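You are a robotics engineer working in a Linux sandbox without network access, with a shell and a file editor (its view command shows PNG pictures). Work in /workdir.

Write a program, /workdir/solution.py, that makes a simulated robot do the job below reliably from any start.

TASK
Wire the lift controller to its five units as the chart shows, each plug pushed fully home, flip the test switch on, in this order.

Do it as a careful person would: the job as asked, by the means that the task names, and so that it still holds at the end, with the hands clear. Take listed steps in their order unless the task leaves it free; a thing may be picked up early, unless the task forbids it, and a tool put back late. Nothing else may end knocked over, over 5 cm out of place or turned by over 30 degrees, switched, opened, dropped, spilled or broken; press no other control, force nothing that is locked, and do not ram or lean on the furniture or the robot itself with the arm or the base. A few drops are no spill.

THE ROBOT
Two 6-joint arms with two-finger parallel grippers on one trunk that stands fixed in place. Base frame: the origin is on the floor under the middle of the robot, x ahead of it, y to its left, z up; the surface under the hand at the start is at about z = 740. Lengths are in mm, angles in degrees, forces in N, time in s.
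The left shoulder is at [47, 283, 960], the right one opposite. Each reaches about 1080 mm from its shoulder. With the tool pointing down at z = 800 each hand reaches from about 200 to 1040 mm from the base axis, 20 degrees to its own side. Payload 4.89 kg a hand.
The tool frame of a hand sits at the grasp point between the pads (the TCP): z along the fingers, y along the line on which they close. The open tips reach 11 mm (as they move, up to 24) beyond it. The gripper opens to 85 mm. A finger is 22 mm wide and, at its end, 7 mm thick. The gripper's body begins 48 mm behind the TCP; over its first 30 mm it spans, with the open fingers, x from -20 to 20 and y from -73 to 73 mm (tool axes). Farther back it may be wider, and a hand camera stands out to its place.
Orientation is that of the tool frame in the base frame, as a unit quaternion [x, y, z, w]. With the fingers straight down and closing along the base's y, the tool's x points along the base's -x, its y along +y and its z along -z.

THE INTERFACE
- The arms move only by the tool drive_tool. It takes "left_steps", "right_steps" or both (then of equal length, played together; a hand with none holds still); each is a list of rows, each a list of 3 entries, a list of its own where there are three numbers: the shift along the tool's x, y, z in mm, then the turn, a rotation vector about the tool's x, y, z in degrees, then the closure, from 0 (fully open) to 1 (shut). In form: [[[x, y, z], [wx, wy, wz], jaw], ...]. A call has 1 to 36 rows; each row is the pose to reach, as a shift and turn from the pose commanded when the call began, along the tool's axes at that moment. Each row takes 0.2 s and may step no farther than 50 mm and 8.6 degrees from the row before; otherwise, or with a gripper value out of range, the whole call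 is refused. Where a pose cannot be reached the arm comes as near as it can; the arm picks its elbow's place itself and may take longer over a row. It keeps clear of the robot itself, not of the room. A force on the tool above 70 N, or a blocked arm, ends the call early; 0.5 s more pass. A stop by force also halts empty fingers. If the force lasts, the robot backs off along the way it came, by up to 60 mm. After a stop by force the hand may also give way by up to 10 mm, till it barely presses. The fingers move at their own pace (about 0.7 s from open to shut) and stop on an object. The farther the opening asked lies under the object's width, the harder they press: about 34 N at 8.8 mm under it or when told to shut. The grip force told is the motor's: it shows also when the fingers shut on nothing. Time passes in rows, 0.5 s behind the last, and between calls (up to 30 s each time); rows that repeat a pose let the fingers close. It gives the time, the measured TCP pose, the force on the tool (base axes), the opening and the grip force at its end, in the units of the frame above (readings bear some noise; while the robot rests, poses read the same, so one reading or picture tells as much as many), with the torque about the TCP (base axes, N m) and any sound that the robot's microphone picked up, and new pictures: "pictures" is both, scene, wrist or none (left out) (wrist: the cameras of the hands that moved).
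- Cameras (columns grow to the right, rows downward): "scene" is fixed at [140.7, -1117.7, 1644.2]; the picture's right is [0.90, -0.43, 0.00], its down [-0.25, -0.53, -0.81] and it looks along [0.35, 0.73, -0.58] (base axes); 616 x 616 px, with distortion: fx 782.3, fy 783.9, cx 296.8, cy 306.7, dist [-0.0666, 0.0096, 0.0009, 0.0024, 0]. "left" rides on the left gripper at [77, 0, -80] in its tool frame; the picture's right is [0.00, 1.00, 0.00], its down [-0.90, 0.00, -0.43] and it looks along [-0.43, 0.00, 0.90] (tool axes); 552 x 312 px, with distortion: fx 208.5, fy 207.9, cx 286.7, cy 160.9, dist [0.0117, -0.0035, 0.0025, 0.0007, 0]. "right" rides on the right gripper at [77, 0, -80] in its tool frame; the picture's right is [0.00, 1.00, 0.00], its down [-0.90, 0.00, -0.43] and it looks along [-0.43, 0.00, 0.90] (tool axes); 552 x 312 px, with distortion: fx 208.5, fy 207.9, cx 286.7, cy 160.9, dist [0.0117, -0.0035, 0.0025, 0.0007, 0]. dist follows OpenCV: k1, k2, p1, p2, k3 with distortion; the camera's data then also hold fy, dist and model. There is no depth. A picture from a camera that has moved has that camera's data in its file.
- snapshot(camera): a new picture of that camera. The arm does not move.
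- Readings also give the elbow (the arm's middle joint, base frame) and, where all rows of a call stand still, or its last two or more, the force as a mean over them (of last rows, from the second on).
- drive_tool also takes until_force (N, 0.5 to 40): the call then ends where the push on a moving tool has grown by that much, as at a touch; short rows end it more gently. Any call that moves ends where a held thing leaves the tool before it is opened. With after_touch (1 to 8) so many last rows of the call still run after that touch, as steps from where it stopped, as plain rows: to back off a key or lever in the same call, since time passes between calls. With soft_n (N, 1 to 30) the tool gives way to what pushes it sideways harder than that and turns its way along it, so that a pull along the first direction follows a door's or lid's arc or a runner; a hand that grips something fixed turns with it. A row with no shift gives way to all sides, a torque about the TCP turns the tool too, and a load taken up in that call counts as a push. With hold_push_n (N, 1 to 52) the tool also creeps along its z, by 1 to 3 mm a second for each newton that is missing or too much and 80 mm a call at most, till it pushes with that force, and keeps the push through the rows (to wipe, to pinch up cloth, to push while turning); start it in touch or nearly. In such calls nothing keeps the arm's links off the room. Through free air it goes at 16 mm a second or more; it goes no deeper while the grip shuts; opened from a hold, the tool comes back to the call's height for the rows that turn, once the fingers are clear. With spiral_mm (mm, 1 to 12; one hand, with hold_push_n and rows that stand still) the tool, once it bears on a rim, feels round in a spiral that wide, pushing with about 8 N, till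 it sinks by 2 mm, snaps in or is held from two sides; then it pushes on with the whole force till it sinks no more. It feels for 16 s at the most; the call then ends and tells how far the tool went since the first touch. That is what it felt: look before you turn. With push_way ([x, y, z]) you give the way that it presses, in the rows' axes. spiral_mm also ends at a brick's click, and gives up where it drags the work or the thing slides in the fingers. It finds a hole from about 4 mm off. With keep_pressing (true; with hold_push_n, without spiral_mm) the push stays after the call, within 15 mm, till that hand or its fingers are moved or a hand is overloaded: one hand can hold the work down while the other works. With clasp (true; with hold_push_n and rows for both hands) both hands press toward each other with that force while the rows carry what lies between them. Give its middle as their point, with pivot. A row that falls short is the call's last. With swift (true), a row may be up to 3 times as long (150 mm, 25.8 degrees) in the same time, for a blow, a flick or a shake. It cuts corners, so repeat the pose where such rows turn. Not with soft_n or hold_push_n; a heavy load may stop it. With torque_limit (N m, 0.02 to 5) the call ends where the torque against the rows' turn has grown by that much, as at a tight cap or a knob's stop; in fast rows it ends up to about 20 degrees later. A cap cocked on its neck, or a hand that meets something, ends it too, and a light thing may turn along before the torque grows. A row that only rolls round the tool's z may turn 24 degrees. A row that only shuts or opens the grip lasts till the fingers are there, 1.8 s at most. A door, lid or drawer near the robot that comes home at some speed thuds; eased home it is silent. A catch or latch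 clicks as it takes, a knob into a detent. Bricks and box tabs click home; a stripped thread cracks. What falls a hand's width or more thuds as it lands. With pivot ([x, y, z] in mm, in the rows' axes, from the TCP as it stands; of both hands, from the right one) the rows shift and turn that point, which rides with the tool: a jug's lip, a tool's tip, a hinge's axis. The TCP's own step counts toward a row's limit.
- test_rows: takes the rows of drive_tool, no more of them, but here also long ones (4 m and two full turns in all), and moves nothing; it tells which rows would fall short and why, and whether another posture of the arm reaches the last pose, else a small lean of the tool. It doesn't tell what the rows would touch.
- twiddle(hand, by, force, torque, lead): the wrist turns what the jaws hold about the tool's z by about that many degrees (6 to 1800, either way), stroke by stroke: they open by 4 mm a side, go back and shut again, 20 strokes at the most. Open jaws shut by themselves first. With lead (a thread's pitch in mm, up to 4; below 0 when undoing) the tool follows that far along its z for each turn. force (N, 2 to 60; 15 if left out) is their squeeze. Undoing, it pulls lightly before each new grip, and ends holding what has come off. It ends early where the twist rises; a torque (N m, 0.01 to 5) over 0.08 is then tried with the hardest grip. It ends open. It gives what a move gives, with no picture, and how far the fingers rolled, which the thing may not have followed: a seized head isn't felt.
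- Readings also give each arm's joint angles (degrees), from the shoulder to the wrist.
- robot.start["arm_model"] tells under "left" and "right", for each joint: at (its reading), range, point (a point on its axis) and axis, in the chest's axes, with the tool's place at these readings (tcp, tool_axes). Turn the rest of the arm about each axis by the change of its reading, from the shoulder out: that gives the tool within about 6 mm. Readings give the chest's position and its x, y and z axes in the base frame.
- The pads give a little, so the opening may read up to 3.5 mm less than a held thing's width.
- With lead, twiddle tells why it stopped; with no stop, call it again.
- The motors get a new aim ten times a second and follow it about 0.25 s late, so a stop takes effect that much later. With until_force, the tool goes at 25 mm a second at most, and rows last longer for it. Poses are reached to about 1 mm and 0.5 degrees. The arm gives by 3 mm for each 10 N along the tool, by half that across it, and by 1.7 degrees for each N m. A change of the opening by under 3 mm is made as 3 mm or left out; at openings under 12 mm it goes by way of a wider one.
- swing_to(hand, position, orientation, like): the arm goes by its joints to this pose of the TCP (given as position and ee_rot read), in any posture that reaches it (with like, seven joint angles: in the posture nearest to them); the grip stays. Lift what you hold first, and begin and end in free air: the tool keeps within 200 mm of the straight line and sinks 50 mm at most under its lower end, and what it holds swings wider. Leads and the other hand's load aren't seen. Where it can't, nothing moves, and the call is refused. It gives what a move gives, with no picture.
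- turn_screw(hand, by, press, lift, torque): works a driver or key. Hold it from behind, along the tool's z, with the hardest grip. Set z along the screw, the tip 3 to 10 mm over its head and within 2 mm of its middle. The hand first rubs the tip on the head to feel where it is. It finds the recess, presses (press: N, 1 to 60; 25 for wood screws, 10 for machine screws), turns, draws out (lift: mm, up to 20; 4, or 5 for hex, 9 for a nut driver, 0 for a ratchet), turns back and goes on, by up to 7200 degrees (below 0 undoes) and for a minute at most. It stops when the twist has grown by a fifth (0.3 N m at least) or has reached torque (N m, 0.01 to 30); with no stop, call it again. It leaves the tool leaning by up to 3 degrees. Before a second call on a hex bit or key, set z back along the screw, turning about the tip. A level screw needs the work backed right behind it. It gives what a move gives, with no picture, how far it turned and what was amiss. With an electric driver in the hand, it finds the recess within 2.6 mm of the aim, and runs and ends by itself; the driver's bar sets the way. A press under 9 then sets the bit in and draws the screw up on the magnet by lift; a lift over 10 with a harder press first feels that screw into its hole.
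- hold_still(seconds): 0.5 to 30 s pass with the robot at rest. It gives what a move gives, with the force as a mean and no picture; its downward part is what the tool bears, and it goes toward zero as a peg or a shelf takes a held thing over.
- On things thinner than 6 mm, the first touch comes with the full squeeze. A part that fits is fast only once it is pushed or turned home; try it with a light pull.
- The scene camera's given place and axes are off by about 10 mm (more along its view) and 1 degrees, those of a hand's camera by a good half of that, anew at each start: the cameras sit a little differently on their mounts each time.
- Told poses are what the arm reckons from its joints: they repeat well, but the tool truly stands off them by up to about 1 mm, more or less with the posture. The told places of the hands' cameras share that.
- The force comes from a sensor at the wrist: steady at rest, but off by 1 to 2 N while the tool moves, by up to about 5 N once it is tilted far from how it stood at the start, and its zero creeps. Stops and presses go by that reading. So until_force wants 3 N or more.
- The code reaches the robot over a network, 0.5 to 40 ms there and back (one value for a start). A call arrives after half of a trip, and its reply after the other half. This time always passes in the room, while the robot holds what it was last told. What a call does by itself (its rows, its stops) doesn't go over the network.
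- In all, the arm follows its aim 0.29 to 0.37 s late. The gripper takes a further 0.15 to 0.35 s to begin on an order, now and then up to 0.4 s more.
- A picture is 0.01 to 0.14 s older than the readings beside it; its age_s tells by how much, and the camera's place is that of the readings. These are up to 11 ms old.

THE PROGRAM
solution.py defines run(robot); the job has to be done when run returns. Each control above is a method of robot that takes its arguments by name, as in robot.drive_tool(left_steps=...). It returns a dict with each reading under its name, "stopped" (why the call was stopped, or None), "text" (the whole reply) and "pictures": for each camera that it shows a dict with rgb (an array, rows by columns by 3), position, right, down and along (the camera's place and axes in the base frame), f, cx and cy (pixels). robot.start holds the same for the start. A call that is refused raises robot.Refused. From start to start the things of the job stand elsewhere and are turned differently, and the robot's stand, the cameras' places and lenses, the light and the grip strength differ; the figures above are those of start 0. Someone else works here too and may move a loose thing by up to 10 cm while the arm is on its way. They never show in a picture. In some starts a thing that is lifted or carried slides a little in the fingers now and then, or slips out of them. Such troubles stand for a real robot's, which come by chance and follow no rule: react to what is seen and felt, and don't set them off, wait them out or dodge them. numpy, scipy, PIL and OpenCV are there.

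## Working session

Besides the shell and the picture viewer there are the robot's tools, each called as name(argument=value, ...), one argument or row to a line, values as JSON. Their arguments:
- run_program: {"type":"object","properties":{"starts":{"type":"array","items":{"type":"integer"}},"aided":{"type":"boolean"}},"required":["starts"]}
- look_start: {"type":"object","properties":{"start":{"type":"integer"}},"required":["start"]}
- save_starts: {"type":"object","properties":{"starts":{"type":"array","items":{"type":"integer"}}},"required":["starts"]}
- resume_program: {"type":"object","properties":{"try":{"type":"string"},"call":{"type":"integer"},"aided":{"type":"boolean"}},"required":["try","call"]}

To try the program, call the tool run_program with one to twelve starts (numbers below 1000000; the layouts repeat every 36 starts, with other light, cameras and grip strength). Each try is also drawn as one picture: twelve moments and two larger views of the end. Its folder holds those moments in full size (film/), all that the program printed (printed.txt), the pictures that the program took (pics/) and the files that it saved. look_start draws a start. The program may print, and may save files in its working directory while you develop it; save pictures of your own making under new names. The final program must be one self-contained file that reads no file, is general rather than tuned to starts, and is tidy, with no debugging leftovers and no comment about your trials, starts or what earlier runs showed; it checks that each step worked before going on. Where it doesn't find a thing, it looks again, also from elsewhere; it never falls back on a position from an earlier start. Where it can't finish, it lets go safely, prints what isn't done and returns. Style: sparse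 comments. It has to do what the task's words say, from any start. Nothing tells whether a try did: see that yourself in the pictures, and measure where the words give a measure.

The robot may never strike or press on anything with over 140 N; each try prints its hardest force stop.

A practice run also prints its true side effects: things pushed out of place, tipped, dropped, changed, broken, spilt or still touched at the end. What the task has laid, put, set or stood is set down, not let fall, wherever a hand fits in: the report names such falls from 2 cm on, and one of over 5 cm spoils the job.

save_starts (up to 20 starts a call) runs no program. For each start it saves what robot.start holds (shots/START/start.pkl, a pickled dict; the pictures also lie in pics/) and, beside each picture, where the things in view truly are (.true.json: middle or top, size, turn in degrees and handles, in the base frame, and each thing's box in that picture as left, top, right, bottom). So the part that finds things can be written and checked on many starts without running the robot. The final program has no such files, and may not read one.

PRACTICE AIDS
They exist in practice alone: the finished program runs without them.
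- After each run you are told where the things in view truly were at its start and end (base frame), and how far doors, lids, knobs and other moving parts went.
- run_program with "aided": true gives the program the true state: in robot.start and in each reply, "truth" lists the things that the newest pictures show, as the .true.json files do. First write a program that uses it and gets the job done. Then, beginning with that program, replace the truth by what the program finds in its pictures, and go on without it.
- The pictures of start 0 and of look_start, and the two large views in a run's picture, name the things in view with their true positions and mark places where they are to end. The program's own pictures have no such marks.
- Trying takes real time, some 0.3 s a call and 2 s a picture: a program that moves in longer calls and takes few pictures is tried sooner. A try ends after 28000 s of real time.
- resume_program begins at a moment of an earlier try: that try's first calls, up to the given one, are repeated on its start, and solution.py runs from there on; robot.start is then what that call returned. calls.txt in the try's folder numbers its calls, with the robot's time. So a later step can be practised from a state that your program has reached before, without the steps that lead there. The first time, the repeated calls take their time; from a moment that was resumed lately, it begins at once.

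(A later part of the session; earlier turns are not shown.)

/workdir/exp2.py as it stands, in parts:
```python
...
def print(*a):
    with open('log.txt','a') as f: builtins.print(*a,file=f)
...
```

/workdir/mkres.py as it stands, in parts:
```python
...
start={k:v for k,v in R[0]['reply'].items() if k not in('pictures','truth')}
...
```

View /workdir/tmp/a.png

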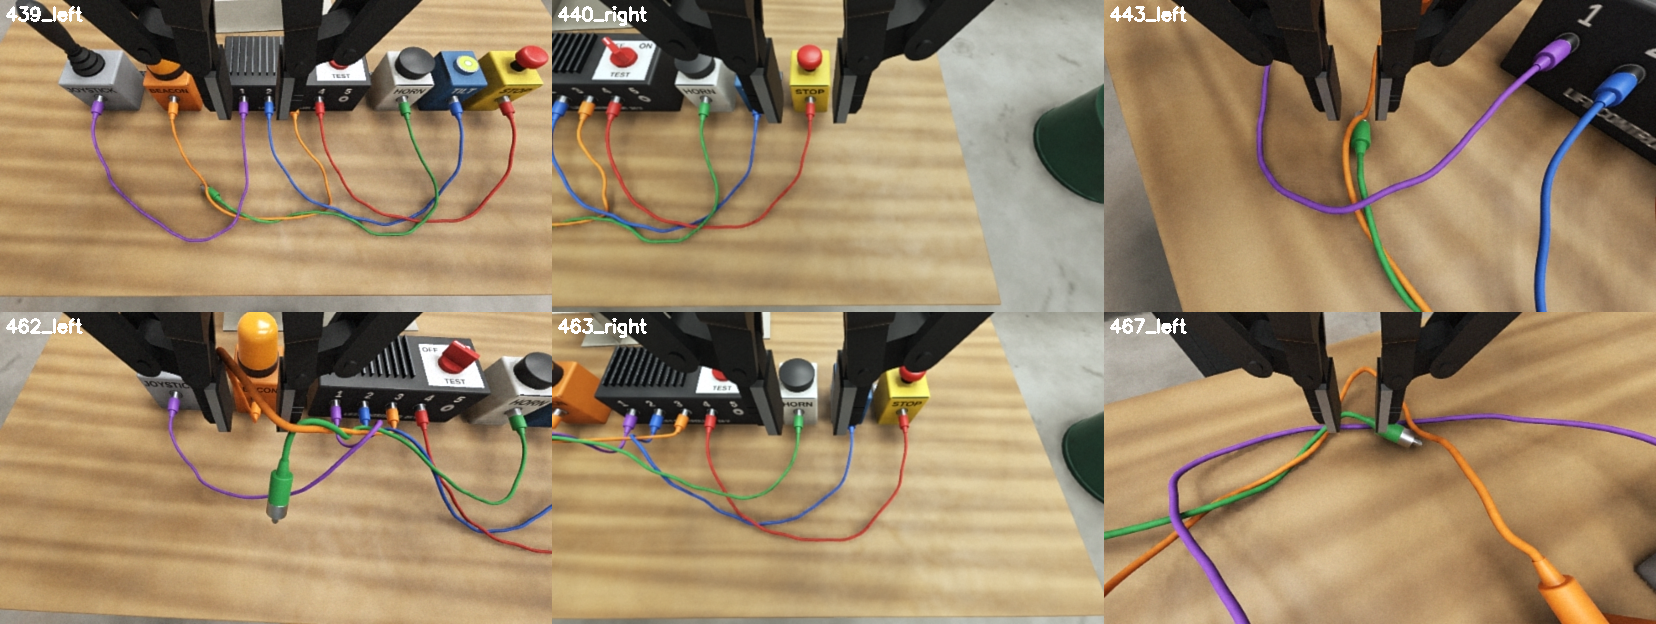

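```bash
cd /workdir && cat > solution.py <<'E'
def run(robot):
    print(robot.start["text"][:1500])
    for c in ("left","scene"):
        robot.snapshot(camera=c)
E
cat mkres.py; cat edit.py; cat devhook.py; grep -n "WORK_GAP\b.*=\|WIDE_GAP.*=\|TRAVEL_Z.*=" src/*.py | head -5; sed -n 886,1171p tmp/final_024.py
```

```text
"""mkres.py RUNDIR n [steps]: program that goes on from drive-call n of a run (before its next snapshot)"""
from dev import *
import sys,base64
d,n=sys.argv[1],int(sys.argv[2]); R=records(d)
start={k:v for k,v in R[0]['reply'].items() if k not in('pictures','truth')}
setup=[r for r in R if r.get('tag')=='setup'][0]
filled=([r['filled'] for r in R if r.get('tag')=='survey' and r['n']<=n] or [[False]*10])[-1]
if len(sys.argv)>3 and sys.argv[3]=='all': filled=[True]*10
calls=[r for r in R[1:] if r['kind']=='call']; call=[k for k,r in enumerate(calls) if r['n']==n][0]+1
blob=base64.b64encode(pickle.dumps((start,setup,filled))).decode()
src=''.join(open(f).read() for f in sorted(glob.glob('src/*.py')))+'\n\n'+open('devhook.py').read()+f'''
def run(robot):
    import base64
    start,setup,filled=pickle.loads(base64.b64decode("{blob}"))
    robot=DEV(robot); now=robot.start; robot.start=start
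    job=Job(robot); job.rig.reading=now; job.rig.mounts=setup['mounts']; job.wood=setup['wood']
    job.rig.asked_gap={{s:WORK_GAP for s in SIDES}}
    P=np.array(setup['points']); st=Station.__new__(Station); st.panel=Panel(P[np.argsort(-P[:,1])]); st.boxes=setup['station']; st.ports=P[::2]; st.middle=float(st.panel.along(P[4]))
    job.station,job.panel=st,st.panel
    names='port 1,JOYSTICK,port 2,TILT,port 3,BEACON,port 4,STOP,port 5,HORN'.split(','); cols='purple blue orange red green'.split()
    job.sockets=[Socket(names[k],cols[k//2],P[k]) for k in range(10)]
    for s,f in zip(job.sockets,filled): s.filled=s.snapped=f
    job.planner=Planner(job.rig,st,job.sockets)
    keep("setup",**{{k:v for k,v in setup.items() if k not in ('kind','tag','n')}})
    try:
        if not all(filled): job.wire()
        job.switch_on()
    except (Failed, robot.Refused) as error:
        print("Stopped:", error)
    job.stand_clear(); job.report()
    for s in SIDES: job.rig.view(s)
'''
compile(src,'solution.py','exec'); open('solution.py','w').write(src); print('call',call,filled)
def sub(path, old, new):
    s=open(path).read()
    assert s.count(old)==1, (path, s.count(old), old[:70])
    open(path,'w').write(s.replace(old,new))
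def between(path, a, b, new):
    s=open(path).read()
    assert s.count(a)==1 and (b is None or s.count(b)>=1), (path,a,b)
    i=s.index(a); j=len(s) if b is None else s.index(b,i+1)
    open(path,'w').write(s[:i]+new+s[j:])
J='src/70_job.py'; P='src/60_plan.py'; RG='src/50_rig.py'; L='src/40_leads.py'
import builtins, pickle, time
def dbg(*a):
    with open('log.txt','a') as f: builtins.print(f'[{DEV.n} {DEV.clock:.0f}s]',*[np.round(x,2) if isinstance(x,(np.ndarray,float,np.floating)) else x for x in a],file=f)
def keep(tag,**kw):
    with open('rec.pkl','ab') as f: pickle.dump(dict(kind='note',tag=tag,n=DEV.n,**kw),f)
class DEV:
    n=0; clock=0.0; truth=None
    def __init__(s,robot):
        s.robot=robot; s.start=robot.start; s.Refused=robot.Refused; s.rec('start',{},robot.start); np.set_printoptions(precision=2,suppress=True,linewidth=200)
    def rec(s,name,kw,r):
        d=dict(r)
        if r.get('pictures'):
            d['pictures']={c:dict(p,rgb=cv2.imencode('.png',np.asarray(p['rgb']))[1]) for c,p in r['pictures'].items()}
            DEV.truth=r.get('truth')
        DEV.clock=r.get('clock',DEV.clock)
        with open('rec.pkl','ab') as f: pickle.dump(dict(kind='call',name=name,n=DEV.n,args=kw,reply=d),f)
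        extra=[l[:150] for l in r['text'].split('\n') if not l.startswith(('left_','right_','chest','clock','right joints','left joints','taken','stops so far'))]
        if extra and not all('changed by as much' in l for l in extra): dbg('   >>',extra)
    def __getattr__(s,name):
        def f(**kw):
            r=getattr(s.robot,name)(**kw)
            if name not in ('snapshot','test_rows'): DEV.n+=1
            s.rec(name,kw,r); return r
        return f
src/60_plan.py:6:WORK_GAP, WIDE_GAP = 28.0, 66.0
src/60_plan.py:8:TRAVEL_Z = TABLE_Z + 115.0
src/60_plan.py:159:            cost = base + (7 - bite) / 7 + 0.15 * (gap < WORK_GAP) * (1 if cords == 0 and plug_room > 3 else -1)
src/70_job.py:196:    def let_go(self, side, gap=WORK_GAP, lift=48):
# ---------------------------------------------------------------- planning grasps and moves

FINGER_TIP = 24.0
CORD_LENGTH = 540.0
FIRM_BITE = 2.6
WORK_GAP, WIDE_GAP = 28.0, 66.0
PITCHES = (3, 8, 13, 18)
TRAVEL_Z = TABLE_Z + 115.0
CARRY_Z = SOCKET_Z + 52.0


def hand_outline(gap):
    """Points on the skin of a hand, in its tool frame; the first twelve ring its fingertips."""
    half = gap / 2
    sections = np.array([(-200, 45, 45), (-98, 38, 42), (-80, 20, 66 + gap / 12), (-70, 20, 66 + gap / 12),
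                         (-22, 20, half + 31), (-15, 11, half + 14), (FINGER_TIP - 6, 11, half + 13),
                         (FINGER_TIP, 11, half + 7)])
    ring = np.array([(x, y) for x in (-1, 1) for y in (-1, -0.5, 0, 0.5, 1)] + [(0, -1), (0, 1)])
    levels = [FINGER_TIP, FINGER_TIP - 6, 0, -15, -22, -32, -42, -52, -62, -70, -80, -98, -125, -160, -200]
    points = [(*(ring * [np.interp(z, sections[:, 0], sections[:, k]) for k in (1, 2)]).T, np.full(len(ring), z))
              for z in levels]
    housings = [(x, y, z) for x in (-55, 65, 100) for y in (-21, 21) for z in (-80, -120)]
    return np.vstack([np.array(p).T for p in points] + [housings])


def on_table(point, yaw, pitch, roll, gap, spare=0.3):
    """The pose with the fingers round a point and their tips just off the table."""
    pose = Pose(point, yaw, pitch, roll)
    sink = pose.world(hand_outline(gap)[:12])[:, 2].min() - TABLE_Z - spare
    return pose.shifted(pose.axes[:, 2] * sink / -pose.axes[2, 2])


def on_knob(pivot, yaw, pitch):
    """The pose with the fingers round the bar of the test switch, whose top is at `pivot`."""
    lowest = 8 * np.cos(np.radians(pitch)) + 11 * np.sin(np.radians(pitch))
    return Pose.placing([0, 0, FINGER_TIP - 8], pivot + (lowest - 16) * UP, yaw, pitch)


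def beyond(value, low, high):
    return np.maximum(np.maximum(low - value, value - high), 0)


class Socket:
    def __init__(self, name, colour, point):
        self.name, self.colour, self.point = name, colour, point
        self.filled = False
        self.short_by = None
        self.blocked = self.inspected = self.snapped = self.pushed_hard = False
        self.failures = 0


class Hold:
    """Where a plug sits in a hand: its middle in the tool frame, and the hand's pitch that levels it."""

    def __init__(self, middle, pitch):
        self.middle, self.pitch = np.array([middle[0], 0.0, middle[2]]), float(pitch)

    @property
    def axis(self):
        return np.array([-np.cos(np.radians(self.pitch)), 0.0, np.sin(np.radians(self.pitch))])

    def lean(self, droop, tip):
        """Allow for a plug whose nose droops, with its pin's tip at a point of the tool frame."""
        self.pitch += droop
        self.middle = tip * [1, 0, 1] - TIP * self.axis

    def pose(self, middle, yaw):
        return Pose.placing(self.middle, middle, yaw, self.pitch)

    def bite(self):
        """How far the fingertips reach past the plug's axis."""
        return FINGER_TIP - self.middle[2]


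class Grasp:
    """A way to take a plug (`firm` if it is good enough to plug in with) or a cord (to be drawn through `route`)."""

    def __init__(self, side, pose, gap, cost, firm=False, route=None):
        self.side, self.pose, self.gap, self.cost, self.firm, self.route = side, pose, gap, cost, firm, route


class Planner:
    """Chooses grasps, places and routes that keep clear of the units and of the seated plugs."""

    def __init__(self, rig, station, sockets):
        self.rig, self.station, self.panel, self.sockets = rig, station, station.panel, sockets
        self.chance = np.random.default_rng(0)
        self.home_costs = {}
        self.edge = 0.0

    def seated_boxes(self):
        return [(self.panel.along(s.point) - 9, self.panel.along(s.point) + 9, TAIL - COLLAR - 8, 0,
                 s.point[2] + PLUG_RADIUS) for s in self.sockets if s.filled]

    def clearance(self, pose, outline):
        return float(self.station.clearance(pose.world(outline), self.seated_boxes()).min())

    def yaw(self, axis):
        return self.panel.yaw + wrap(bearing(axis) - self.panel.yaw)

    def arm_cost(self, side, poses):
        """Infinite out of reach; else it grows as the hand crosses to the other side."""
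        if min(self.rig.reach[side].margin(p.shifted(lift * UP)) for p in poses for lift in (0, 60)) < 6:
            return np.inf
        return float(np.mean([p.position[1] for p in poses])) * (-1 if side == "left" else 1) / 600

    def home_cost(self, side, socket, pitch):
        """Infinite if an arm cannot push a plug home at that pitch, with room for the plug to slide in the fingers."""
        key = (side, socket.name, pitch)
        if key not in self.home_costs:
            middle = socket.point - (COLLAR - 3) * self.panel.way
            pose = Pose.placing([0, 0, FINGER_TIP - 6], middle, self.panel.yaw, pitch)
            room = self.station.clearance(pose.world(hand_outline(WORK_GAP))).min()
            self.home_costs[key] = self.arm_cost(side, [pose]) if room > 2.5 else np.inf
        return self.home_costs[key]

    def at_socket(self, socket):
        """The hand and the Hold best suited to a plug that is in a socket."""
        side, pitch = min(itertools.product(SIDES, PITCHES),
                          key=lambda o: self.home_cost(o[0], socket, o[1]) + o[1] / 100)
        return side, Hold([0, 0, FINGER_TIP - 7], pitch)

    def at_switch(self, pivot, yaws):
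        """The hand, and the least pitch, that turn the test switch with room to spare in the joints."""
        def ease(option):
            side, pitch = option
            poses = [on_knob(pivot, yaw, pitch).shifted(lift * UP) for yaw in yaws for lift in (0, 60)]
            return min(20, *(self.rig.reach[side].margin(p) for p in poses)) - pitch / 5
        return max(itertools.product(SIDES[::-1], (0, 12, 24, 35)), key=ease)

    def anchor(self, colour):
        """The socket that holds one end of a lead, if any does."""
        return next((s.point for s in self.sockets if s.colour == colour and s.filled), None)

    def clutter(self, layout, plug, others):
        """How much of a plug's barrel other leads cover, and what lies where the fingertips would land."""
        across = np.cross(UP, plug.axis)
        sight = max(layout.sights, key=lambda s: unit(s.view.position - plug.middle)[2])
        foreign = np.max([s for c, s in sight.shares.items() if c != plug.colour], axis=0)
        top = grid(plug.middle + PLUG_RADIUS * UP, plug.axis, across, np.arange(-13, 11, 2), (-2, 2))
        covered = (sight.view.sample(top, foreign) > 0.3).mean()
        landing = grid(plug.middle, plug.axis, across, np.arange(-14, 11, 4), (-21, -17, -13, 13, 17, 21))
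        cords = (layout.room(plug.colour, landing) < 2.0).mean()
        bodies = [o.at(np.arange(-BARREL, TIP, 4)) for o in others if np.linalg.norm(o.middle - plug.middle) > 8]
        gaps = [np.linalg.norm((b[:, None, None] - landing)[..., :2], axis=-1).min() for b in bodies]
        return covered, cords, min(gaps, default=99.0) - PLUG_RADIUS

    def plug_grasp(self, layout, plug, socket, others, sides=SIDES):
        """The best way to take a lying plug, or None."""
        covered, cords, plug_room = self.clutter(layout, plug, others)
        if (covered > 0.1 or plug_room < -2) and socket.failures < 4:
            return None
        base = 2.5 * min(cords, 0.3) + (0.6 if plug_room < 3 else 0) + 3 * covered
        yaw, options = self.yaw(plug.axis), []
        for pitch, roll, gap in itertools.product(PITCHES, (0, 5, -5, 9, -9, 13, -13, 18, -18), (WORK_GAP, 22)):
            pose = on_table(plug.at(-1.0), yaw, pitch, roll, gap)
            bite = FINGER_TIP - pose.local(plug.at(-1.0))[2]
            cost = base + (7 - bite) / 7 + 0.15 * (gap < WORK_GAP) * (1 if cords == 0 and plug_room > 3 else -1)
            if bite > 0.7:
                options.append((cost, pose, gap, bite))
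        best = None
        for cost, pose, gap, bite in sorted(options, key=lambda o: o[0]):
            if best and best.cost < cost - 0.5:
                break
            room = self.clearance(pose, hand_outline(gap))
            for side in sides if room > 2 else ():
                home = self.home_cost(side, socket, pose.pitch) if bite > FIRM_BITE else np.inf
                total = cost + max(7 - room, 0) / 12 + min(home / 2, 1.5)
                if best is None or total - 0.5 < best.cost:
                    total += self.arm_cost(side, [pose]) / 2
                    if total < (best.cost if best else np.inf):
                        best = Grasp(side, pose, gap, total, np.isfinite(home))
        return best

    def spot_cost(self, layout, colour, middles, axes):
        """How bad places are for a plug to be picked up from."""
        depth, along = self.panel.depth(middles), self.panel.along(middles) - self.station.middle
        cost = beyond(depth, -245, -115) / 20 + beyond(along, -400, 380) / 40
        cost += beyond(axes @ self.panel.way, -0.4, 1) * 2
        body = middles[:, None] + np.array([-25, -8, 8, 25])[:, None] * axes[:, None]
        cost += np.clip(28 - layout.room(colour, body), 0, None).max(1) / 9
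        cost += 1 - layout.value(layout.bare | layout.masks[colour], body).mean(1)
        anchor = self.anchor(colour)
        if anchor is not None:
            cost += beyond(np.linalg.norm(middles - anchor, axis=1), 0, CORD_LENGTH - 70) / 15
        return cost + self.doubt(colour) * self.chance.random(len(cost))

    def doubt(self, colour):
        """Failures make the choices vary, so that a bad one is not repeated."""
        return min(0.3 * sum(s.failures for s in self.sockets if s.colour == colour), 2.0)

    def clear_spot(self, layout, colour, side, hold, near, far):
        """The hand's pose for laying a held plug down, with its lead stretched out from `far`."""
        spots = grid(self.panel.at(0, self.panel.along(near), LYING_Z + 0.5), self.panel.way, self.panel.left,
                     np.arange(-230, -95, 10), np.arange(-300, 301, 10)).reshape(-1, 3)
        axes = np.sign((spots - far) @ self.panel.left)[:, None] * self.panel.left * 0.966 + 0.259 * self.panel.way
        cost = self.spot_cost(layout, colour, spots, axes) + np.linalg.norm(spots - near, axis=1) / 200
        cost += beyond(np.linalg.norm(spots - far, axis=1), 380, 600) / 100 + np.abs(spots[:, 1]) / 1000
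        poses = [hold.pose(spots[k], self.yaw(axes[k])) for k in np.argsort(cost)[:80]]
        return next((p for p in poses if np.isfinite(self.arm_cost(side, [p]))), poses[0])

    def cord_grasps(self, layout, colour, path, plugs):
        """Places along a cord where the fingers can close on it, best alone: (index, Grasp)."""
        aloft = 3 if self.anchor(colour) is None else 24
        for k in range(4, len(path) - aloft, 2):
            point, tangent = path[k] * [1, 1, 0] + (TABLE_Z + CORD_RADIUS) * UP, unit(path[k - 3] - path[k + 3])
            shown = layout.value(layout.shares[colour], path[k - 2:k + 3])
            if (shown.mean() < 0.3 or self.panel.depth(point) < self.edge + 28
                    or any(np.linalg.norm(p.at(np.array([-15.0, 20.0])) - point, axis=1).min() < 28 for p in plugs)):
                continue

            def room(offsets):
                return layout.room(colour, grid(point, tangent, np.cross(UP, tangent), (-11, 0, 11), offsets)).min()
            alone = room((-14, -7, 0, 7, 14))
            gap = next((g for g in (20, 32) if room(np.outer((-1, 1), (g / 2 + 1, g / 2 + 5)).ravel()) >= 3), None)
            if gap is None:
                continue
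            cost = max(10 - alone, 0) / 10 + 3 * (alone < 3 or shown.min() < 0.25) + k / 20
            yaw = self.yaw(tangent if tangent @ self.panel.way > -0.2 else -tangent)
            for roll in (0, 7, -7):
                pose = on_table(point, yaw, 0, roll, gap, spare=0.0)
                if self.clearance(pose, hand_outline(gap)) > 3:
                    yield k, Grasp(None, pose, gap, cost + abs(roll) / 12 + self.doubt(colour) * self.chance.random())
                    break

    def cord_route(self, pose, goal):
        """Poses that lift a cord over the others on its way to `goal`."""
        high = (CARRY_Z - TABLE_Z - FINGER_TIP) * UP
        route = [pose.toward(goal, 0.25).shifted(high), pose.toward(goal, 0.8).shifted(high), goal.shifted(25 * UP)]
        if min(self.clearance(p, hand_outline(6)) for p in steps_through([pose.shifted(20 * UP)] + route, 10)) < 3:
            return self.route(pose, route[-1], 6, CARRY_Z)
        return route

    def tows(self, layout, colour, path, plugs):
        """Pulls on a cord that bring the plug at the start of `path` out into the open: (cost, Grasp, goal)."""
        shifts = np.array([r * heading(a) for r in (50, 80, 120, 160, 210) for a in range(0, 360, 15)])
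        anchor = self.anchor(colour)
        for k, grasp in self.cord_grasps(layout, colour, path, plugs):
            goals, length = path[k] + shifts, 5.0 * k
            pull = goals - path[0]
            span = np.linalg.norm(pull, axis=1)
            axes = -pull / np.maximum(span, 1)[:, None]
            tails = goals + axes * length
            cost = self.spot_cost(layout, colour, tails - TAIL * axes, axes) + beyond(span - length, 40, 999) / 5
            cost += np.linalg.norm(shifts, axis=1) / 200 + beyond(self.panel.depth(goals), -270, -95) / 5
            cost += beyond(self.panel.along(goals) - self.station.middle, -470, 450) / 10
            cost += np.clip(15 - layout.room(colour, goals), 0, None) / 20
            rest = np.linalg.norm(goals - (path[-1] if anchor is None else anchor), axis=1) - (CORD_LENGTH - length)
            cost += np.maximum(rest, 0) / 100 if anchor is None else np.maximum(rest + 30, 0) / 5
            best = int(np.argmin(cost))
            turn = np.clip(wrap(bearing(axes[best]) - bearing(path[0] - path[k])), -70, 70)
            yaw = self.panel.yaw + np.clip(grasp.pose.yaw + turn - self.panel.yaw, -130, 130)
            yield cost[best], grasp, on_table(goals[best], yaw, 0, 0, 20, 1.5)

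    def reels(self, layout, colour, path, plugs):
        """The like for a plug that hangs over the table's edge: its cord goes back in and along the row."""
        anchor = self.anchor(colour)
        for (_, grasp), sign in itertools.product(self.cord_grasps(layout, colour, path, plugs), (1, -1)):
            along = self.panel.along(grasp.pose.position if anchor is None else anchor) + 170 * sign
            goal = on_table(self.panel.at(-125, along, TABLE_Z), self.panel.yaw + 60 * sign, 0, 0, 20, 1.5)
            room = layout.room(colour, goal.position[None])[0]
            yield abs(along - self.station.middle) / 500 - room / 100, grasp, goal

    def tow(self, layout, colour, path, plugs, hanging):
        """The best pull on a cord, or None."""
        options = (self.reels if hanging else self.tows)(layout, colour, path, plugs)
        for cost, grasp, goal in sorted(options, key=lambda o: o[0] + o[1].cost):
            pose, route = grasp.pose, self.cord_route(grasp.pose, goal)
            if hanging:
                along = self.panel.along(goal.position) - 150 * np.sign(goal.yaw - self.panel.yaw)
                route[:-1] = [Pose(self.panel.at(-80, along, TABLE_Z + 270), pose.toward(goal, 0.4).yaw)]
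            reach, side = min((self.arm_cost(s, [pose, *route[-2:]]), s) for s in SIDES)
            if np.isfinite(reach) and self.clearance(goal, hand_outline(grasp.gap)) > 3:
                return Grasp(side, pose, grasp.gap, cost + grasp.cost, route=route)
        return None

    def route(self, start, goal, gap, floor):
        """Poses that lead up, across and down: no lower than `floor`, and as low as the units allow."""
        outline = hand_outline(gap)
        for height in np.arange(floor, TABLE_Z + 320, 15):
            ends = [p.shifted(max(height - p.position[2], 0) * UP) for p in (start, goal)]
            if all(self.clearance(p, outline) > 10 for p in ends[:1] + steps_through(ends, 20, 10)):
                break
        return [p for p, q in zip(ends, (start, goal)) if p.position[2] > q.position[2] + 1] + [goal]
```

resume_program(
  try="024_start130",
  call=414,
)

```text
start 130: the program ran to its end; ended at 721 s after 2 calls; force stops 1, the hardest at 77 N; side effects: lift green lead is still touched; lift orange lead is still touched; picture: runs/026_start130/film.png
truly, at the start (base frame, mm): red lead middle [590.0, -156.0, 744.0]; red plug middle [570.0, 136.0, 747.0], turned 1.0 degrees; red plug middle [623.0, -445.0, 747.0], turned -168.0 degrees; blue lead middle [593.0, 6.0, 744.0]; blue plug middle [575.0, 297.0, 747.0], turned -176.0 degrees; blue plug middle [653.0, -272.0, 747.0], turned 31.0 degrees; green lead middle [736.0, -100.0, 744.0]; green plug middle [799.0, 186.0, 747.0], turned 160.0 degrees; green plug middle [692.0, -390.0, 747.0], turned -7.0 degrees; orange lead middle [750.0, -29.0, 744.0]; orange plug middle [745.0, -316.0, 747.0], turned 180.0 degrees; orange plug middle [785.0, 256.0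, 747.0], turned 1.0 degrees; purple lead middle [712.0, 64.0, 743.0]; purple plug middle [725.0, -227.0, 748.0], turned -161.0 degrees; purple plug middle [706.0, 357.0, 747.0], turned 3.0 degrees; test switch middle [865.0, -75.0, 833.0], turned to 0.0 degrees (shut 0.0, open 90.0)
truly, at the end (base frame, mm): red lead middle [667.0, -214.0, 760.0]; red plug middle [799.0, -45.0, 785.0], turned -89.0 degrees; red plug middle [799.0, -375.0, 785.0], turned -93.0 degrees; blue lead middle [689.0, -116.0, 780.0]; blue plug middle [799.0, 45.0, 785.0], turned -94.0 degrees; blue plug middle [799.0, -285.0, 785.0], turned 97.0 degrees; green lead middle [696.0, -11.0, 842.0]; green plug middle [632.0, 185.0, 926.0], turned -26.0 degrees; green plug middle [799.0, -195.0, 785.0], turned 95.0 degrees; orange lead middle [716.0, 153.0, 889.0]; orange plug middle [798.0, 2.0, 786.0], turned -66.0 degrees; orange plug middle [797.0, 215.0, 788.0], turned -58.0 degrees; purple lead middle [698.0, 184.0, 815.0]; purple plug middle [799.0, 90.0, 785.0], turned -91.0 degrees; purple plug middle [799.0, 345.0, 785.0], turned -83.0 degrees; test switch middle [865.0, -75.0, 833.0], turned to 0.0 degrees (shut 0.0, open 90.0)
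truly, parts that move: test switch turns from 0 (shut) to 90 (open) degrees: 0 at the start, 0 to 0 on the way, 0 at the end
clock: 721.3
left_position: [675.5, 206.4, 975.0]
left_ee_rot: [-0.025, 0.998, -0.009, -0.049]
left_wrist_force: [7.6, -8.1, -15.7]
left_torque: [-0.04, 0.05, 0.17]
left_finger_gap: 27.9
left_grasp_force: 0.1
left_joint angles: [6.6, 25.7, 0.0, 81.7, 102.1, 88.2, 9.4]
left_elbow: [242.9, 392.0, 1343.0]
right_position: [586.2, -431.0, 1029.4]
right_ee_rot: [-0.001, 1.0, 0.003, 0.001]
right_wrist_force: [1.2, 1.1, 0.3]
right_torque: [-0.16, 0.18, -0.02]
right_finger_gap: 28.5
right_grasp_force: 0.0
right_joint angles: [-16.1, 4.3, 0.0, 102.3, 106.7, 89.7, -16.2]
right_elbow: [93.1, -422.0, 1384.0]
left joints allow a turn about the tool's z of: [180.0, -160.0]
chest position: [0.5, 0.1, 959.8]
chest axes: [[1.0, 0.0, -0.0005], [0.0, 1.0, 0.0001], [0.0005, -0.0001, 1.0]]
stops so far: 1, the hardest at 77 N
stopped in row 12 (left hand): the force on the tool passed its limit at 77 N (the readings are from after the stop); the commanded pose is now the measured one
```

```bash
cd /workdir && ls runs/026_start130/pics runs/026_start130/film; cat > solution.py <<'E'
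def run(robot):
    print(robot.start["text"][:400])
    for c in ("left","right","scene"):
        robot.snapshot(camera=c)
E
```

```text
runs/026_start130/film:
00_0s.png
01_30s.png
02_56s.png
03_101s.png
04_128s.png
05_177s.png
06_220s.png
07_274s.png
08_349s.png
09_494s.png
10_612s.png
11_721s.png

runs/026_start130/pics:
462_left.json
462_left.png
463_scene.json
463_scene.png
```

resume_program(
  try="024_start130",
  call=413,
)

```text
start 130: the program ran to its end; ended at 718 s after 3 calls; force stops 0; side effects: lift orange lead is still touched; picture: runs/027_start130/film.png
truly, at the start (base frame, mm): red lead middle [590.0, -156.0, 744.0]; red plug middle [570.0, 136.0, 747.0], turned 1.0 degrees; red plug middle [623.0, -445.0, 747.0], turned -168.0 degrees; blue lead middle [593.0, 6.0, 744.0]; blue plug middle [575.0, 297.0, 747.0], turned -176.0 degrees; blue plug middle [653.0, -272.0, 747.0], turned 31.0 degrees; green lead middle [736.0, -100.0, 744.0]; green plug middle [799.0, 186.0, 747.0], turned 160.0 degrees; green plug middle [692.0, -390.0, 747.0], turned -7.0 degrees; orange lead middle [750.0, -29.0, 744.0]; orange plug middle [745.0, -316.0, 747.0], turned 180.0 degrees; orange plug middle [785.0, 256.0, 747.0], turned 1.0 degrees; purple lead middle [712.0, 64.0, 743.0]; purple plug middle [725.0, -227.0, 748.0], turned -161.0 degrees; purple plug middle [706.0, 357.0, 747.0], turned 3.0 degrees; test switch middle [865.0, -75.0, 833.0], turned to 0.0 degrees (shut 0.0, open 90.0)
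truly, at the end (base frame, mm): red lead middle [667.0, -211.0, 759.0]; red plug middle [799.0, -45.0, 785.0], turned -89.0 degrees; red plug middle [799.0, -375.0, 785.0], turned -93.0 degrees; blue lead middle [669.0, -125.0, 764.0]; blue plug middle [799.0, 45.0, 785.0], turned -88.0 degrees; blue plug middle [799.0, -285.0, 785.0], turned 97.0 degrees; green lead middle [672.0, -13.0, 793.0]; green plug middle [658.0, 231.0, 832.0], turned -55.0 degrees; green plug middle [799.0, -195.0, 785.0], turned 95.0 degrees; orange lead middle [690.0, 166.0, 829.0]; orange plug middle [799.0, 0.0, 785.0], turned -92.0 degrees; orange plug middle [797.0, 215.0, 785.0], turned -91.0 degrees; purple lead middle [672.0, 177.0, 774.0]; purple plug middle [799.0, 90.0, 785.0], turned -92.0 degrees; purple plug middle [799.0, 345.0, 785.0], turned -83.0 degrees; test switch middle [865.0, -75.0, 833.0], turned to 0.0 degrees (shut 0.0, open 90.0)
truly, parts that move: test switch turns from 0 (shut) to 90 (open) degrees: 0 at the start, 0 to 0 on the way, 0 at the end
clock: 717.4
left_position: [664.3, 229.9, 875.7]
left_ee_rot: [-0.609, 0.793, 0.013, 0.02]
left_wrist_force: [1.1, -0.5, -2.1]
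left_mean force: [0.84, -0.35, -2.01]
left_torque: [-0.1, 0.04, 0.01]
left_finger_gap: 66.3
left_grasp_force: 0.0
left_joint angles: [6.3, 27.4, 0.0, 97.0, 125.0, 92.7, 81.4]
left_elbow: [253.0, 392.0, 1337.0]
right_position: [585.9, -430.8, 1029.8]
right_ee_rot: [-0.001,
```

```bash
cd /workdir && ls runs/027_start130/pics && python3 - <<'E'
import cv2,glob,numpy as np
f=lambda r,c: cv2.imread(glob.glob(f'runs/{r}_start130/pics/*_{c}.png')[0])
top=np.hstack([f('027','left')[::-1,::-1],f('027','right')[::-1,::-1],f('026','left')[::-1,::-1]])
sc=[cv2.resize(f(r,'scene')[60:360,130:430],(828,828),interpolation=cv2.INTER_CUBIC) for r in ('027','026')]
cv2.imwrite('tmp/a.png',np.vstack([top,np.hstack(sc)]))
E
```

```text
461_left.json
461_left.png
462_right.json
462_right.png
463_scene.json
463_scene.png
```

View /workdir/tmp/a.png

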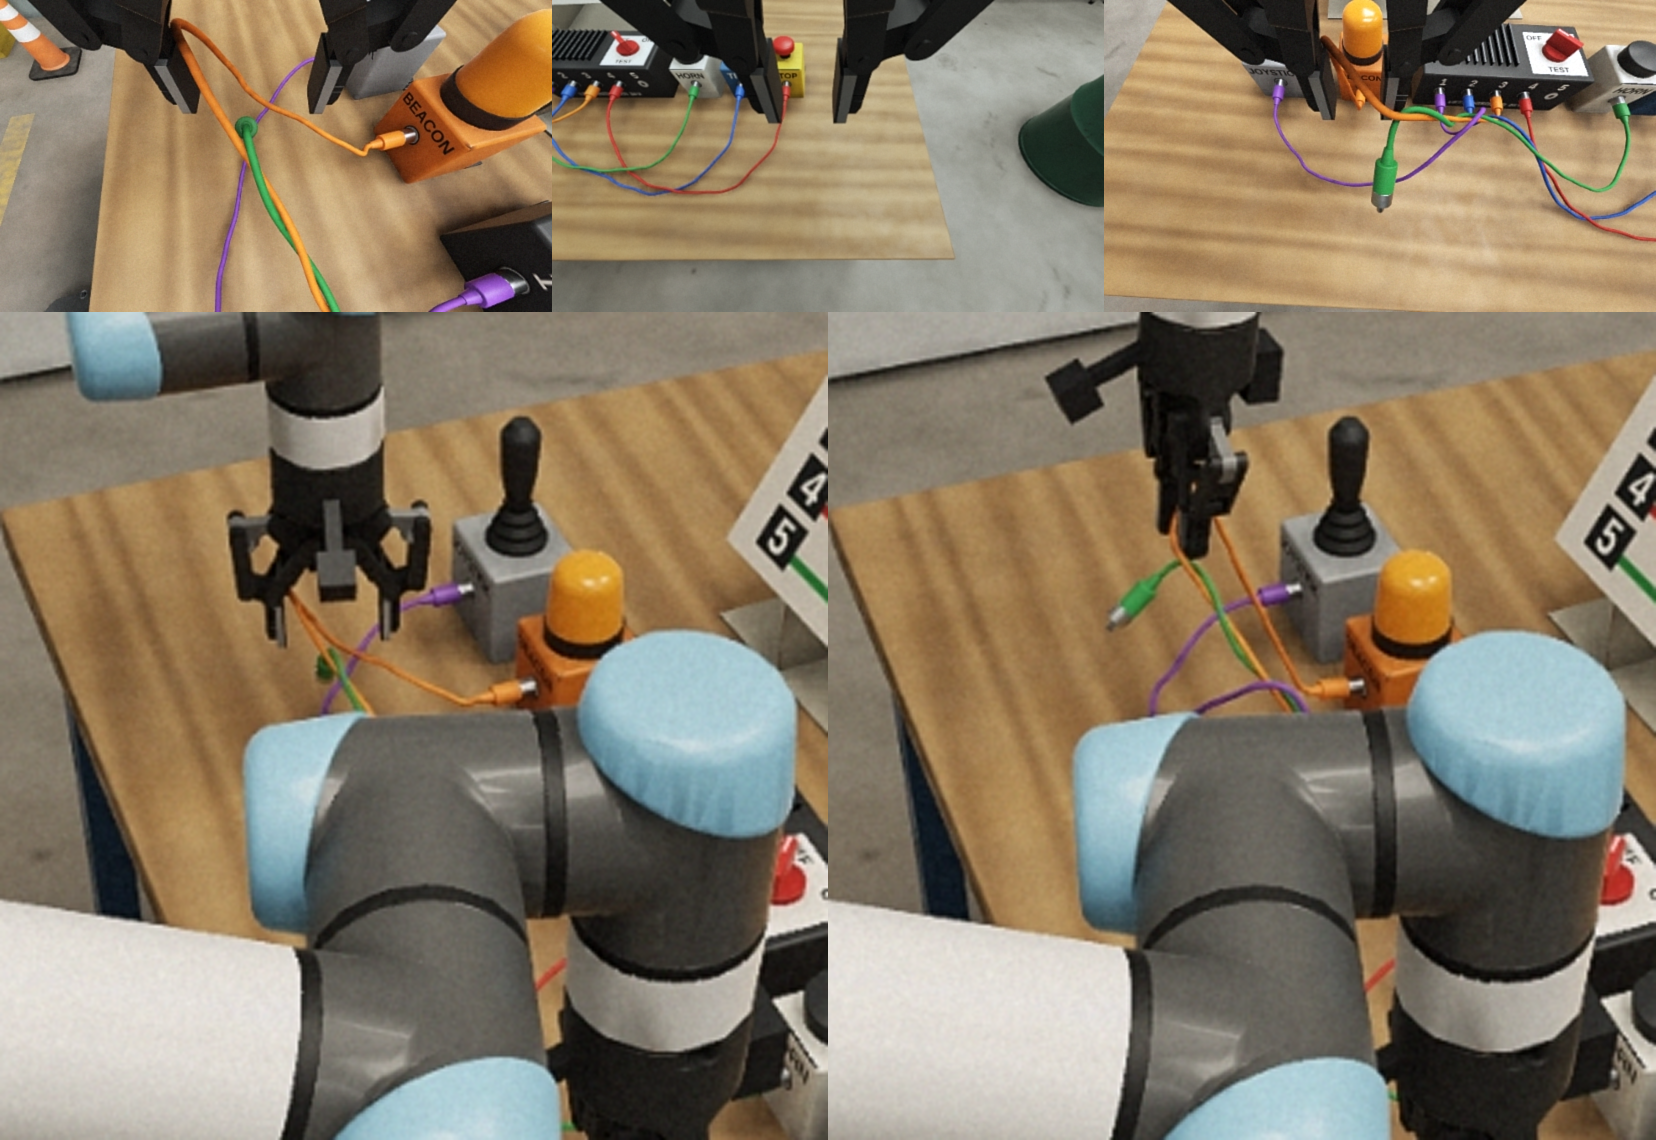

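```bash
cd /workdir && cat > probe_tpl.py <<'E'
import numpy as np
from scipy.spatial.transform import Rotation
def run(robot):
    S={'r':robot.start,'gap':66}
    def go(shift=(0,0,0),turn=(0,0,0),gap=None,n=None,**kw):
        if gap is not None: S['gap']=gap
        R=Rotation.from_quat(S['r']['left_ee_rot']).as_matrix()
        l=np.array(shift,float)@R; t=np.array(turn,float)
        n=n or max(1,int(np.ceil(max(np.linalg.norm(l)/20,np.linalg.norm(t)/7))))
        rows=[[list(map(float,l*min(k,n)/n)),list(map(float,t*min(k,n)/n)),1-S['gap']/85.2] for k in range(1,n+(2 if np.any(l) or np.any(t) else 1))]
        r=S['r']=robot.drive_tool(left_steps=rows,**kw)
        print(shift,turn,gap,'->',np.round(r['left_position']),r['left_wrist_force'],r['left_finger_gap'],(r['stopped'] or '')[:30])
    def pic(): robot.snapshot(camera='left')
    BODY
E
cat > mkprobe.py <<'E'
import sys
open('solution.py','w').write(open('probe_tpl.py').read().replace('BODY',sys.argv[1]))
E
cat > showp.py <<'E'
import sys,glob,cv2,numpy as np
d=sorted(glob.glob('runs/*_start130'))[-1]
ims=[np.ascontiguousarray(cv2.imread(f)[::-1,::-1]) for f in sorted(glob.glob(d+'/pics/*_left.png'))]
while len(ims)%3: ims.append(ims[0]*0)
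cv2.imwrite('tmp/a.png',np.vstack([np.hstack(ims[k:k+3]) for k in range(0,len(ims),3)])); print(d)
E
python3 mkprobe.py "go((0,0,120),until_force=8); pic(); go(gap=85.2); pic(); go(gap=14); pic(); go(gap=66); pic(); go((0,0,60),until_force=8); pic()"
```

```text
(no output)
```

resume_program(
  try="024_start130",
  call=413,
)

```text
start 130: the program ran to its end; ended at 727 s after 10 calls; force stops 0; side effects: lift orange lead is still touched; picture: runs/028_start130/film.png
truly, at the start (base frame, mm): red lead middle [590.0, -156.0, 744.0]; red plug middle [570.0, 136.0, 747.0], turned 1.0 degrees; red plug middle [623.0, -445.0, 747.0], turned -168.0 degrees; blue lead middle [593.0, 6.0, 744.0]; blue plug middle [575.0, 297.0, 747.0], turned -176.0 degrees; blue plug middle [653.0, -272.0, 747.0], turned 31.0 degrees; green lead middle [736.0, -100.0, 744.0]; green plug middle [799.0, 186.0, 747.0], turned 160.0 degrees; green plug middle [692.0, -390.0, 747.0], turned -7.0 degrees; orange lead middle [750.0, -29.0, 744.0]; orange plug middle [745.0, -316.0, 747.0], turned 180.0 degrees; orange plug middle [785.0, 256.0, 747.0], turned 1.0 degrees; purple lead middle [712.0, 64.0, 743.0]; purple plug middle [725.0, -227.0, 748.0], turned -161.0 degrees; purple plug middle [706.0, 357.0, 747.0], turned 3.0 degrees; test switch middle [865.0, -75.0, 833.0], turned to 0.0 degrees (shut 0.0, open 90.0)
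truly, at the end (base frame, mm): red lead middle [667.0, -211.0, 760.0]; red plug middle [799.0, -45.0, 785.0], turned -89.0 degrees; red plug middle [799.0, -375.0, 785.0], turned -93.0 degrees; blue lead middle [679.0, -115.0, 774.0]; blue plug middle [799.0, 45.0, 785.0], turned -94.0 degrees; blue plug middle [799.0, -285.0, 785.0], turned 97.0 degrees; green lead middle [689.0, -5.0, 820.0]; green plug middle [660.0, 229.0, 876.0], turned -54.0 degrees; green plug middle [799.0, -195.0, 785.0], turned 95.0 degrees; orange lead middle [700.0, 165.0, 865.0]; orange plug middle [798.0, 2.0, 786.0], turned -81.0 degrees; orange plug middle [797.0, 216.0, 787.0], turned -59.0 degrees; purple lead middle [683.0, 180.0, 802.0]; purple plug middle [799.0, 90.0, 785.0], turned -88.0 degrees; purple plug middle [799.0, 345.0, 785.0], turned -82.0 degrees; test switch middle [865.0, -75.0, 833.0], turned to 0.0 degrees (shut 0.0, open 90.0)
truly, parts that move: test switch turns from 0 (shut) to 90 (open) degrees: 0 at the start, 0 to 0 on the way, 0 at the end
(0, 0, 120) (0, 0, 0) None -> [665. 228. 922.] [4.0, -3.5, -4.6] 65.7 stopped in row 3 (left hand): 
(0, 0, 0) (0, 0, 0) 85.2 -> [667. 226. 918.] [9.3, -7.4, -10.6] 82.8 
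(0, 0, 0) (0, 0, 0) 14 -> [665. 228. 922.] [1.0, -1.0, -1.1] 14.1 
(0, 0, 0) (0, 0, 0) 66 -> [665. 227. 920.] [2.9, -2.5, -3.6] 65.7 
(0, 0, 60) (0, 0, 0) None -> [666. 227. 928.] [5.2, -3.8, -6.1] 64.8 stopped in row 1 (left hand):
```

```bash
cd /workdir && python3 showp.py
```

```text
runs/028_start130
```

View /workdir/tmp/a.png

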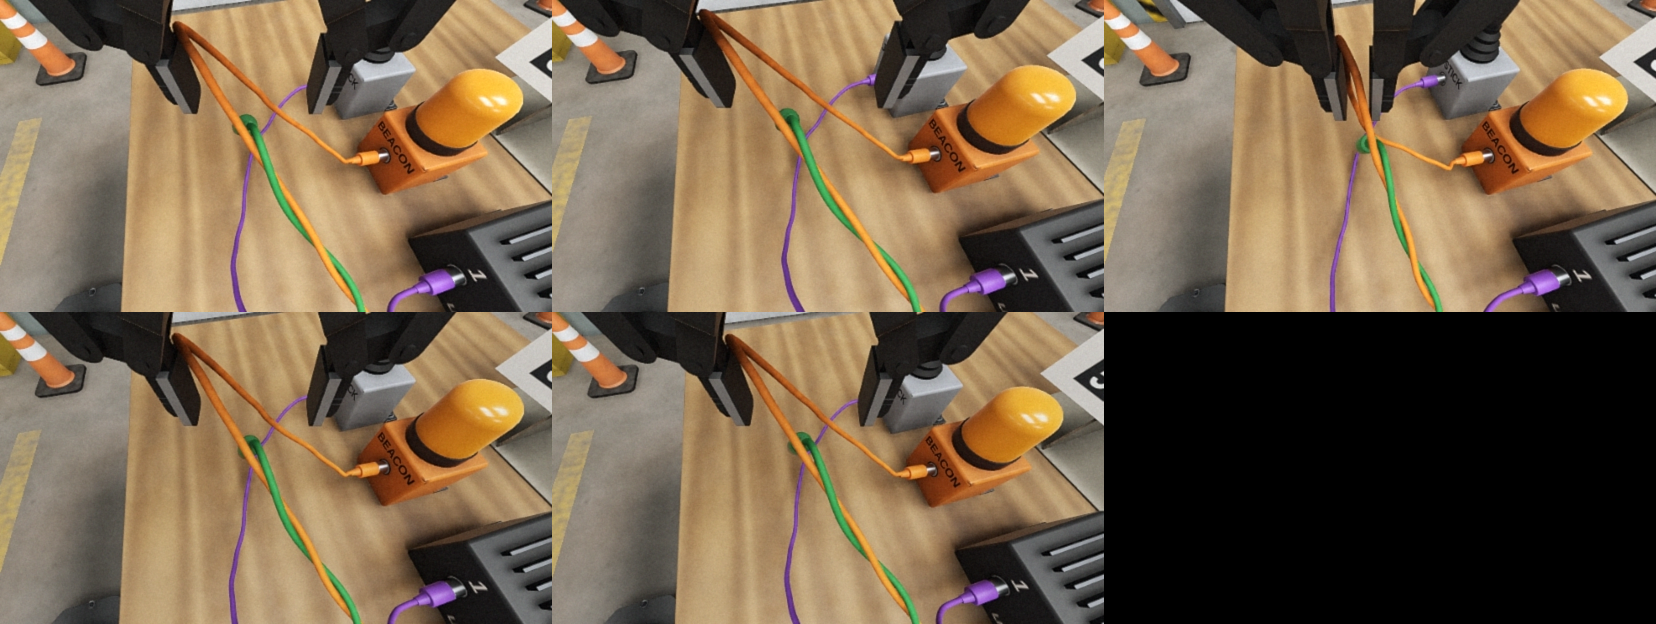

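```bash
cd /workdir && python3 mkprobe.py "go((0,0,120),until_force=8); go((0,0,-125),until_force=8); pic(); go((0,0,140),until_force=8); pic(); go((0,0,-50)); go(turn=(0,0,70),until_force=8); pic(); go(turn=(0,0,-140),until_force=8); pic(); go(turn=(0,0,70),until_force=8); pic(); go((0,0,100),until_force=8); pic()"
```

```text
(no output)
```

resume_program(
  try="024_start130",
  call=413,
)

```text
start 130: the program ran to its end; ended at 749 s after 14 calls; force stops 0; side effects: none; picture: runs/029_start130/film.png
truly, at the start (base frame, mm): red lead middle [590.0, -156.0, 744.0]; red plug middle [570.0, 136.0, 747.0], turned 1.0 degrees; red plug middle [623.0, -445.0, 747.0], turned -168.0 degrees; blue lead middle [593.0, 6.0, 744.0]; blue plug middle [575.0, 297.0, 747.0], turned -176.0 degrees; blue plug middle [653.0, -272.0, 747.0], turned 31.0 degrees; green lead middle [736.0, -100.0, 744.0]; green plug middle [799.0, 186.0, 747.0], turned 160.0 degrees; green plug middle [692.0, -390.0, 747.0], turned -7.0 degrees; orange lead middle [750.0, -29.0, 744.0]; orange plug middle [745.0, -316.0, 747.0], turned 180.0 degrees; orange plug middle [785.0, 256.0, 747.0], turned 1.0 degrees; purple lead middle [712.0, 64.0, 743.0]; purple plug middle [725.0, -227.0, 748.0], turned -161.0 degrees; purple plug middle [706.0, 357.0, 747.0], turned 3.0 degrees; test switch middle [865.0, -75.0, 833.0], turned to 0.0 degrees (shut 0.0, open 90.0)
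truly, at the end (base frame, mm): red lead middle [666.0, -212.0, 759.0]; red plug middle [799.0, -45.0, 785.0], turned -89.0 degrees; red plug middle [799.0, -375.0, 785.0], turned -93.0 degrees; blue lead middle [673.0, -108.0, 759.0]; blue plug middle [799.0, 45.0, 785.0], turned -93.0 degrees; blue plug middle [799.0, -285.0, 785.0], turned 97.0 degrees; green lead middle [668.0, -24.0, 760.0]; green plug middle [678.0, 239.0, 752.0], turned -45.0 degrees; green plug middle [799.0, -195.0, 785.0], turned 95.0 degrees; orange lead middle [679.0, 156.0, 767.0]; orange plug middle [798.0, 1.0, 785.0], turned -84.0 degrees; orange plug middle [797.0, 216.0, 786.0], turned -74.0 degrees; purple lead middle [672.0, 175.0, 760.0]; purple plug middle [799.0, 90.0, 785.0], turned -90.0 degrees; purple plug middle [799.0, 345.0, 785.0], turned -82.0 degrees; test switch middle [865.0, -75.0, 833.0], turned to 0.0 degrees (shut 0.0, open 90.0)
truly, parts that move: test switch turns from 0 (shut) to 90 (open) degrees: 0 at the start, 0 to 0 on the way, 0 at the end
(0, 0, 120) (0, 0, 0) None -> [665. 228. 922.] [3.3, -3.2, -4.5] 65.7 stopped in row 3 (left hand): 
(0, 0, -125) (0, 0, 0) None -> [664. 230. 798.] [1.1, -0.3, -0.8] 66.3 
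(0, 0, 140) (0, 0, 0) None -> [665. 228. 923.] [4.1, -4.3, -4.9] 65.7 stopped in row 7 (left hand): 
(0, 0, -50) (0, 0, 0) None -> [664. 230. 874.] [0.9, -0.7, -1.0] 66.3 
(0, 0, 0) (0, 0, 70) None -> [664. 230. 874.] [0.4, -0.7, -0.1] 66.3 
(0, 0, 0) (0, 0, -140) None -> [664. 230. 874.] [0.7, -0.4, -0.6] 66.3 
(0, 0, 0) (0, 0, 70) None -> [664. 230. 874.] [0.9, -0.3, -0.2] 66.3 
(0, 0, 100) (0, 0, 0) None -> [663. 230. 974.] [0.7, -0.5, -0.6] 66.3
```

```bash
cd /workdir && python3 showp.py
```

```text
runs/029_start130
```

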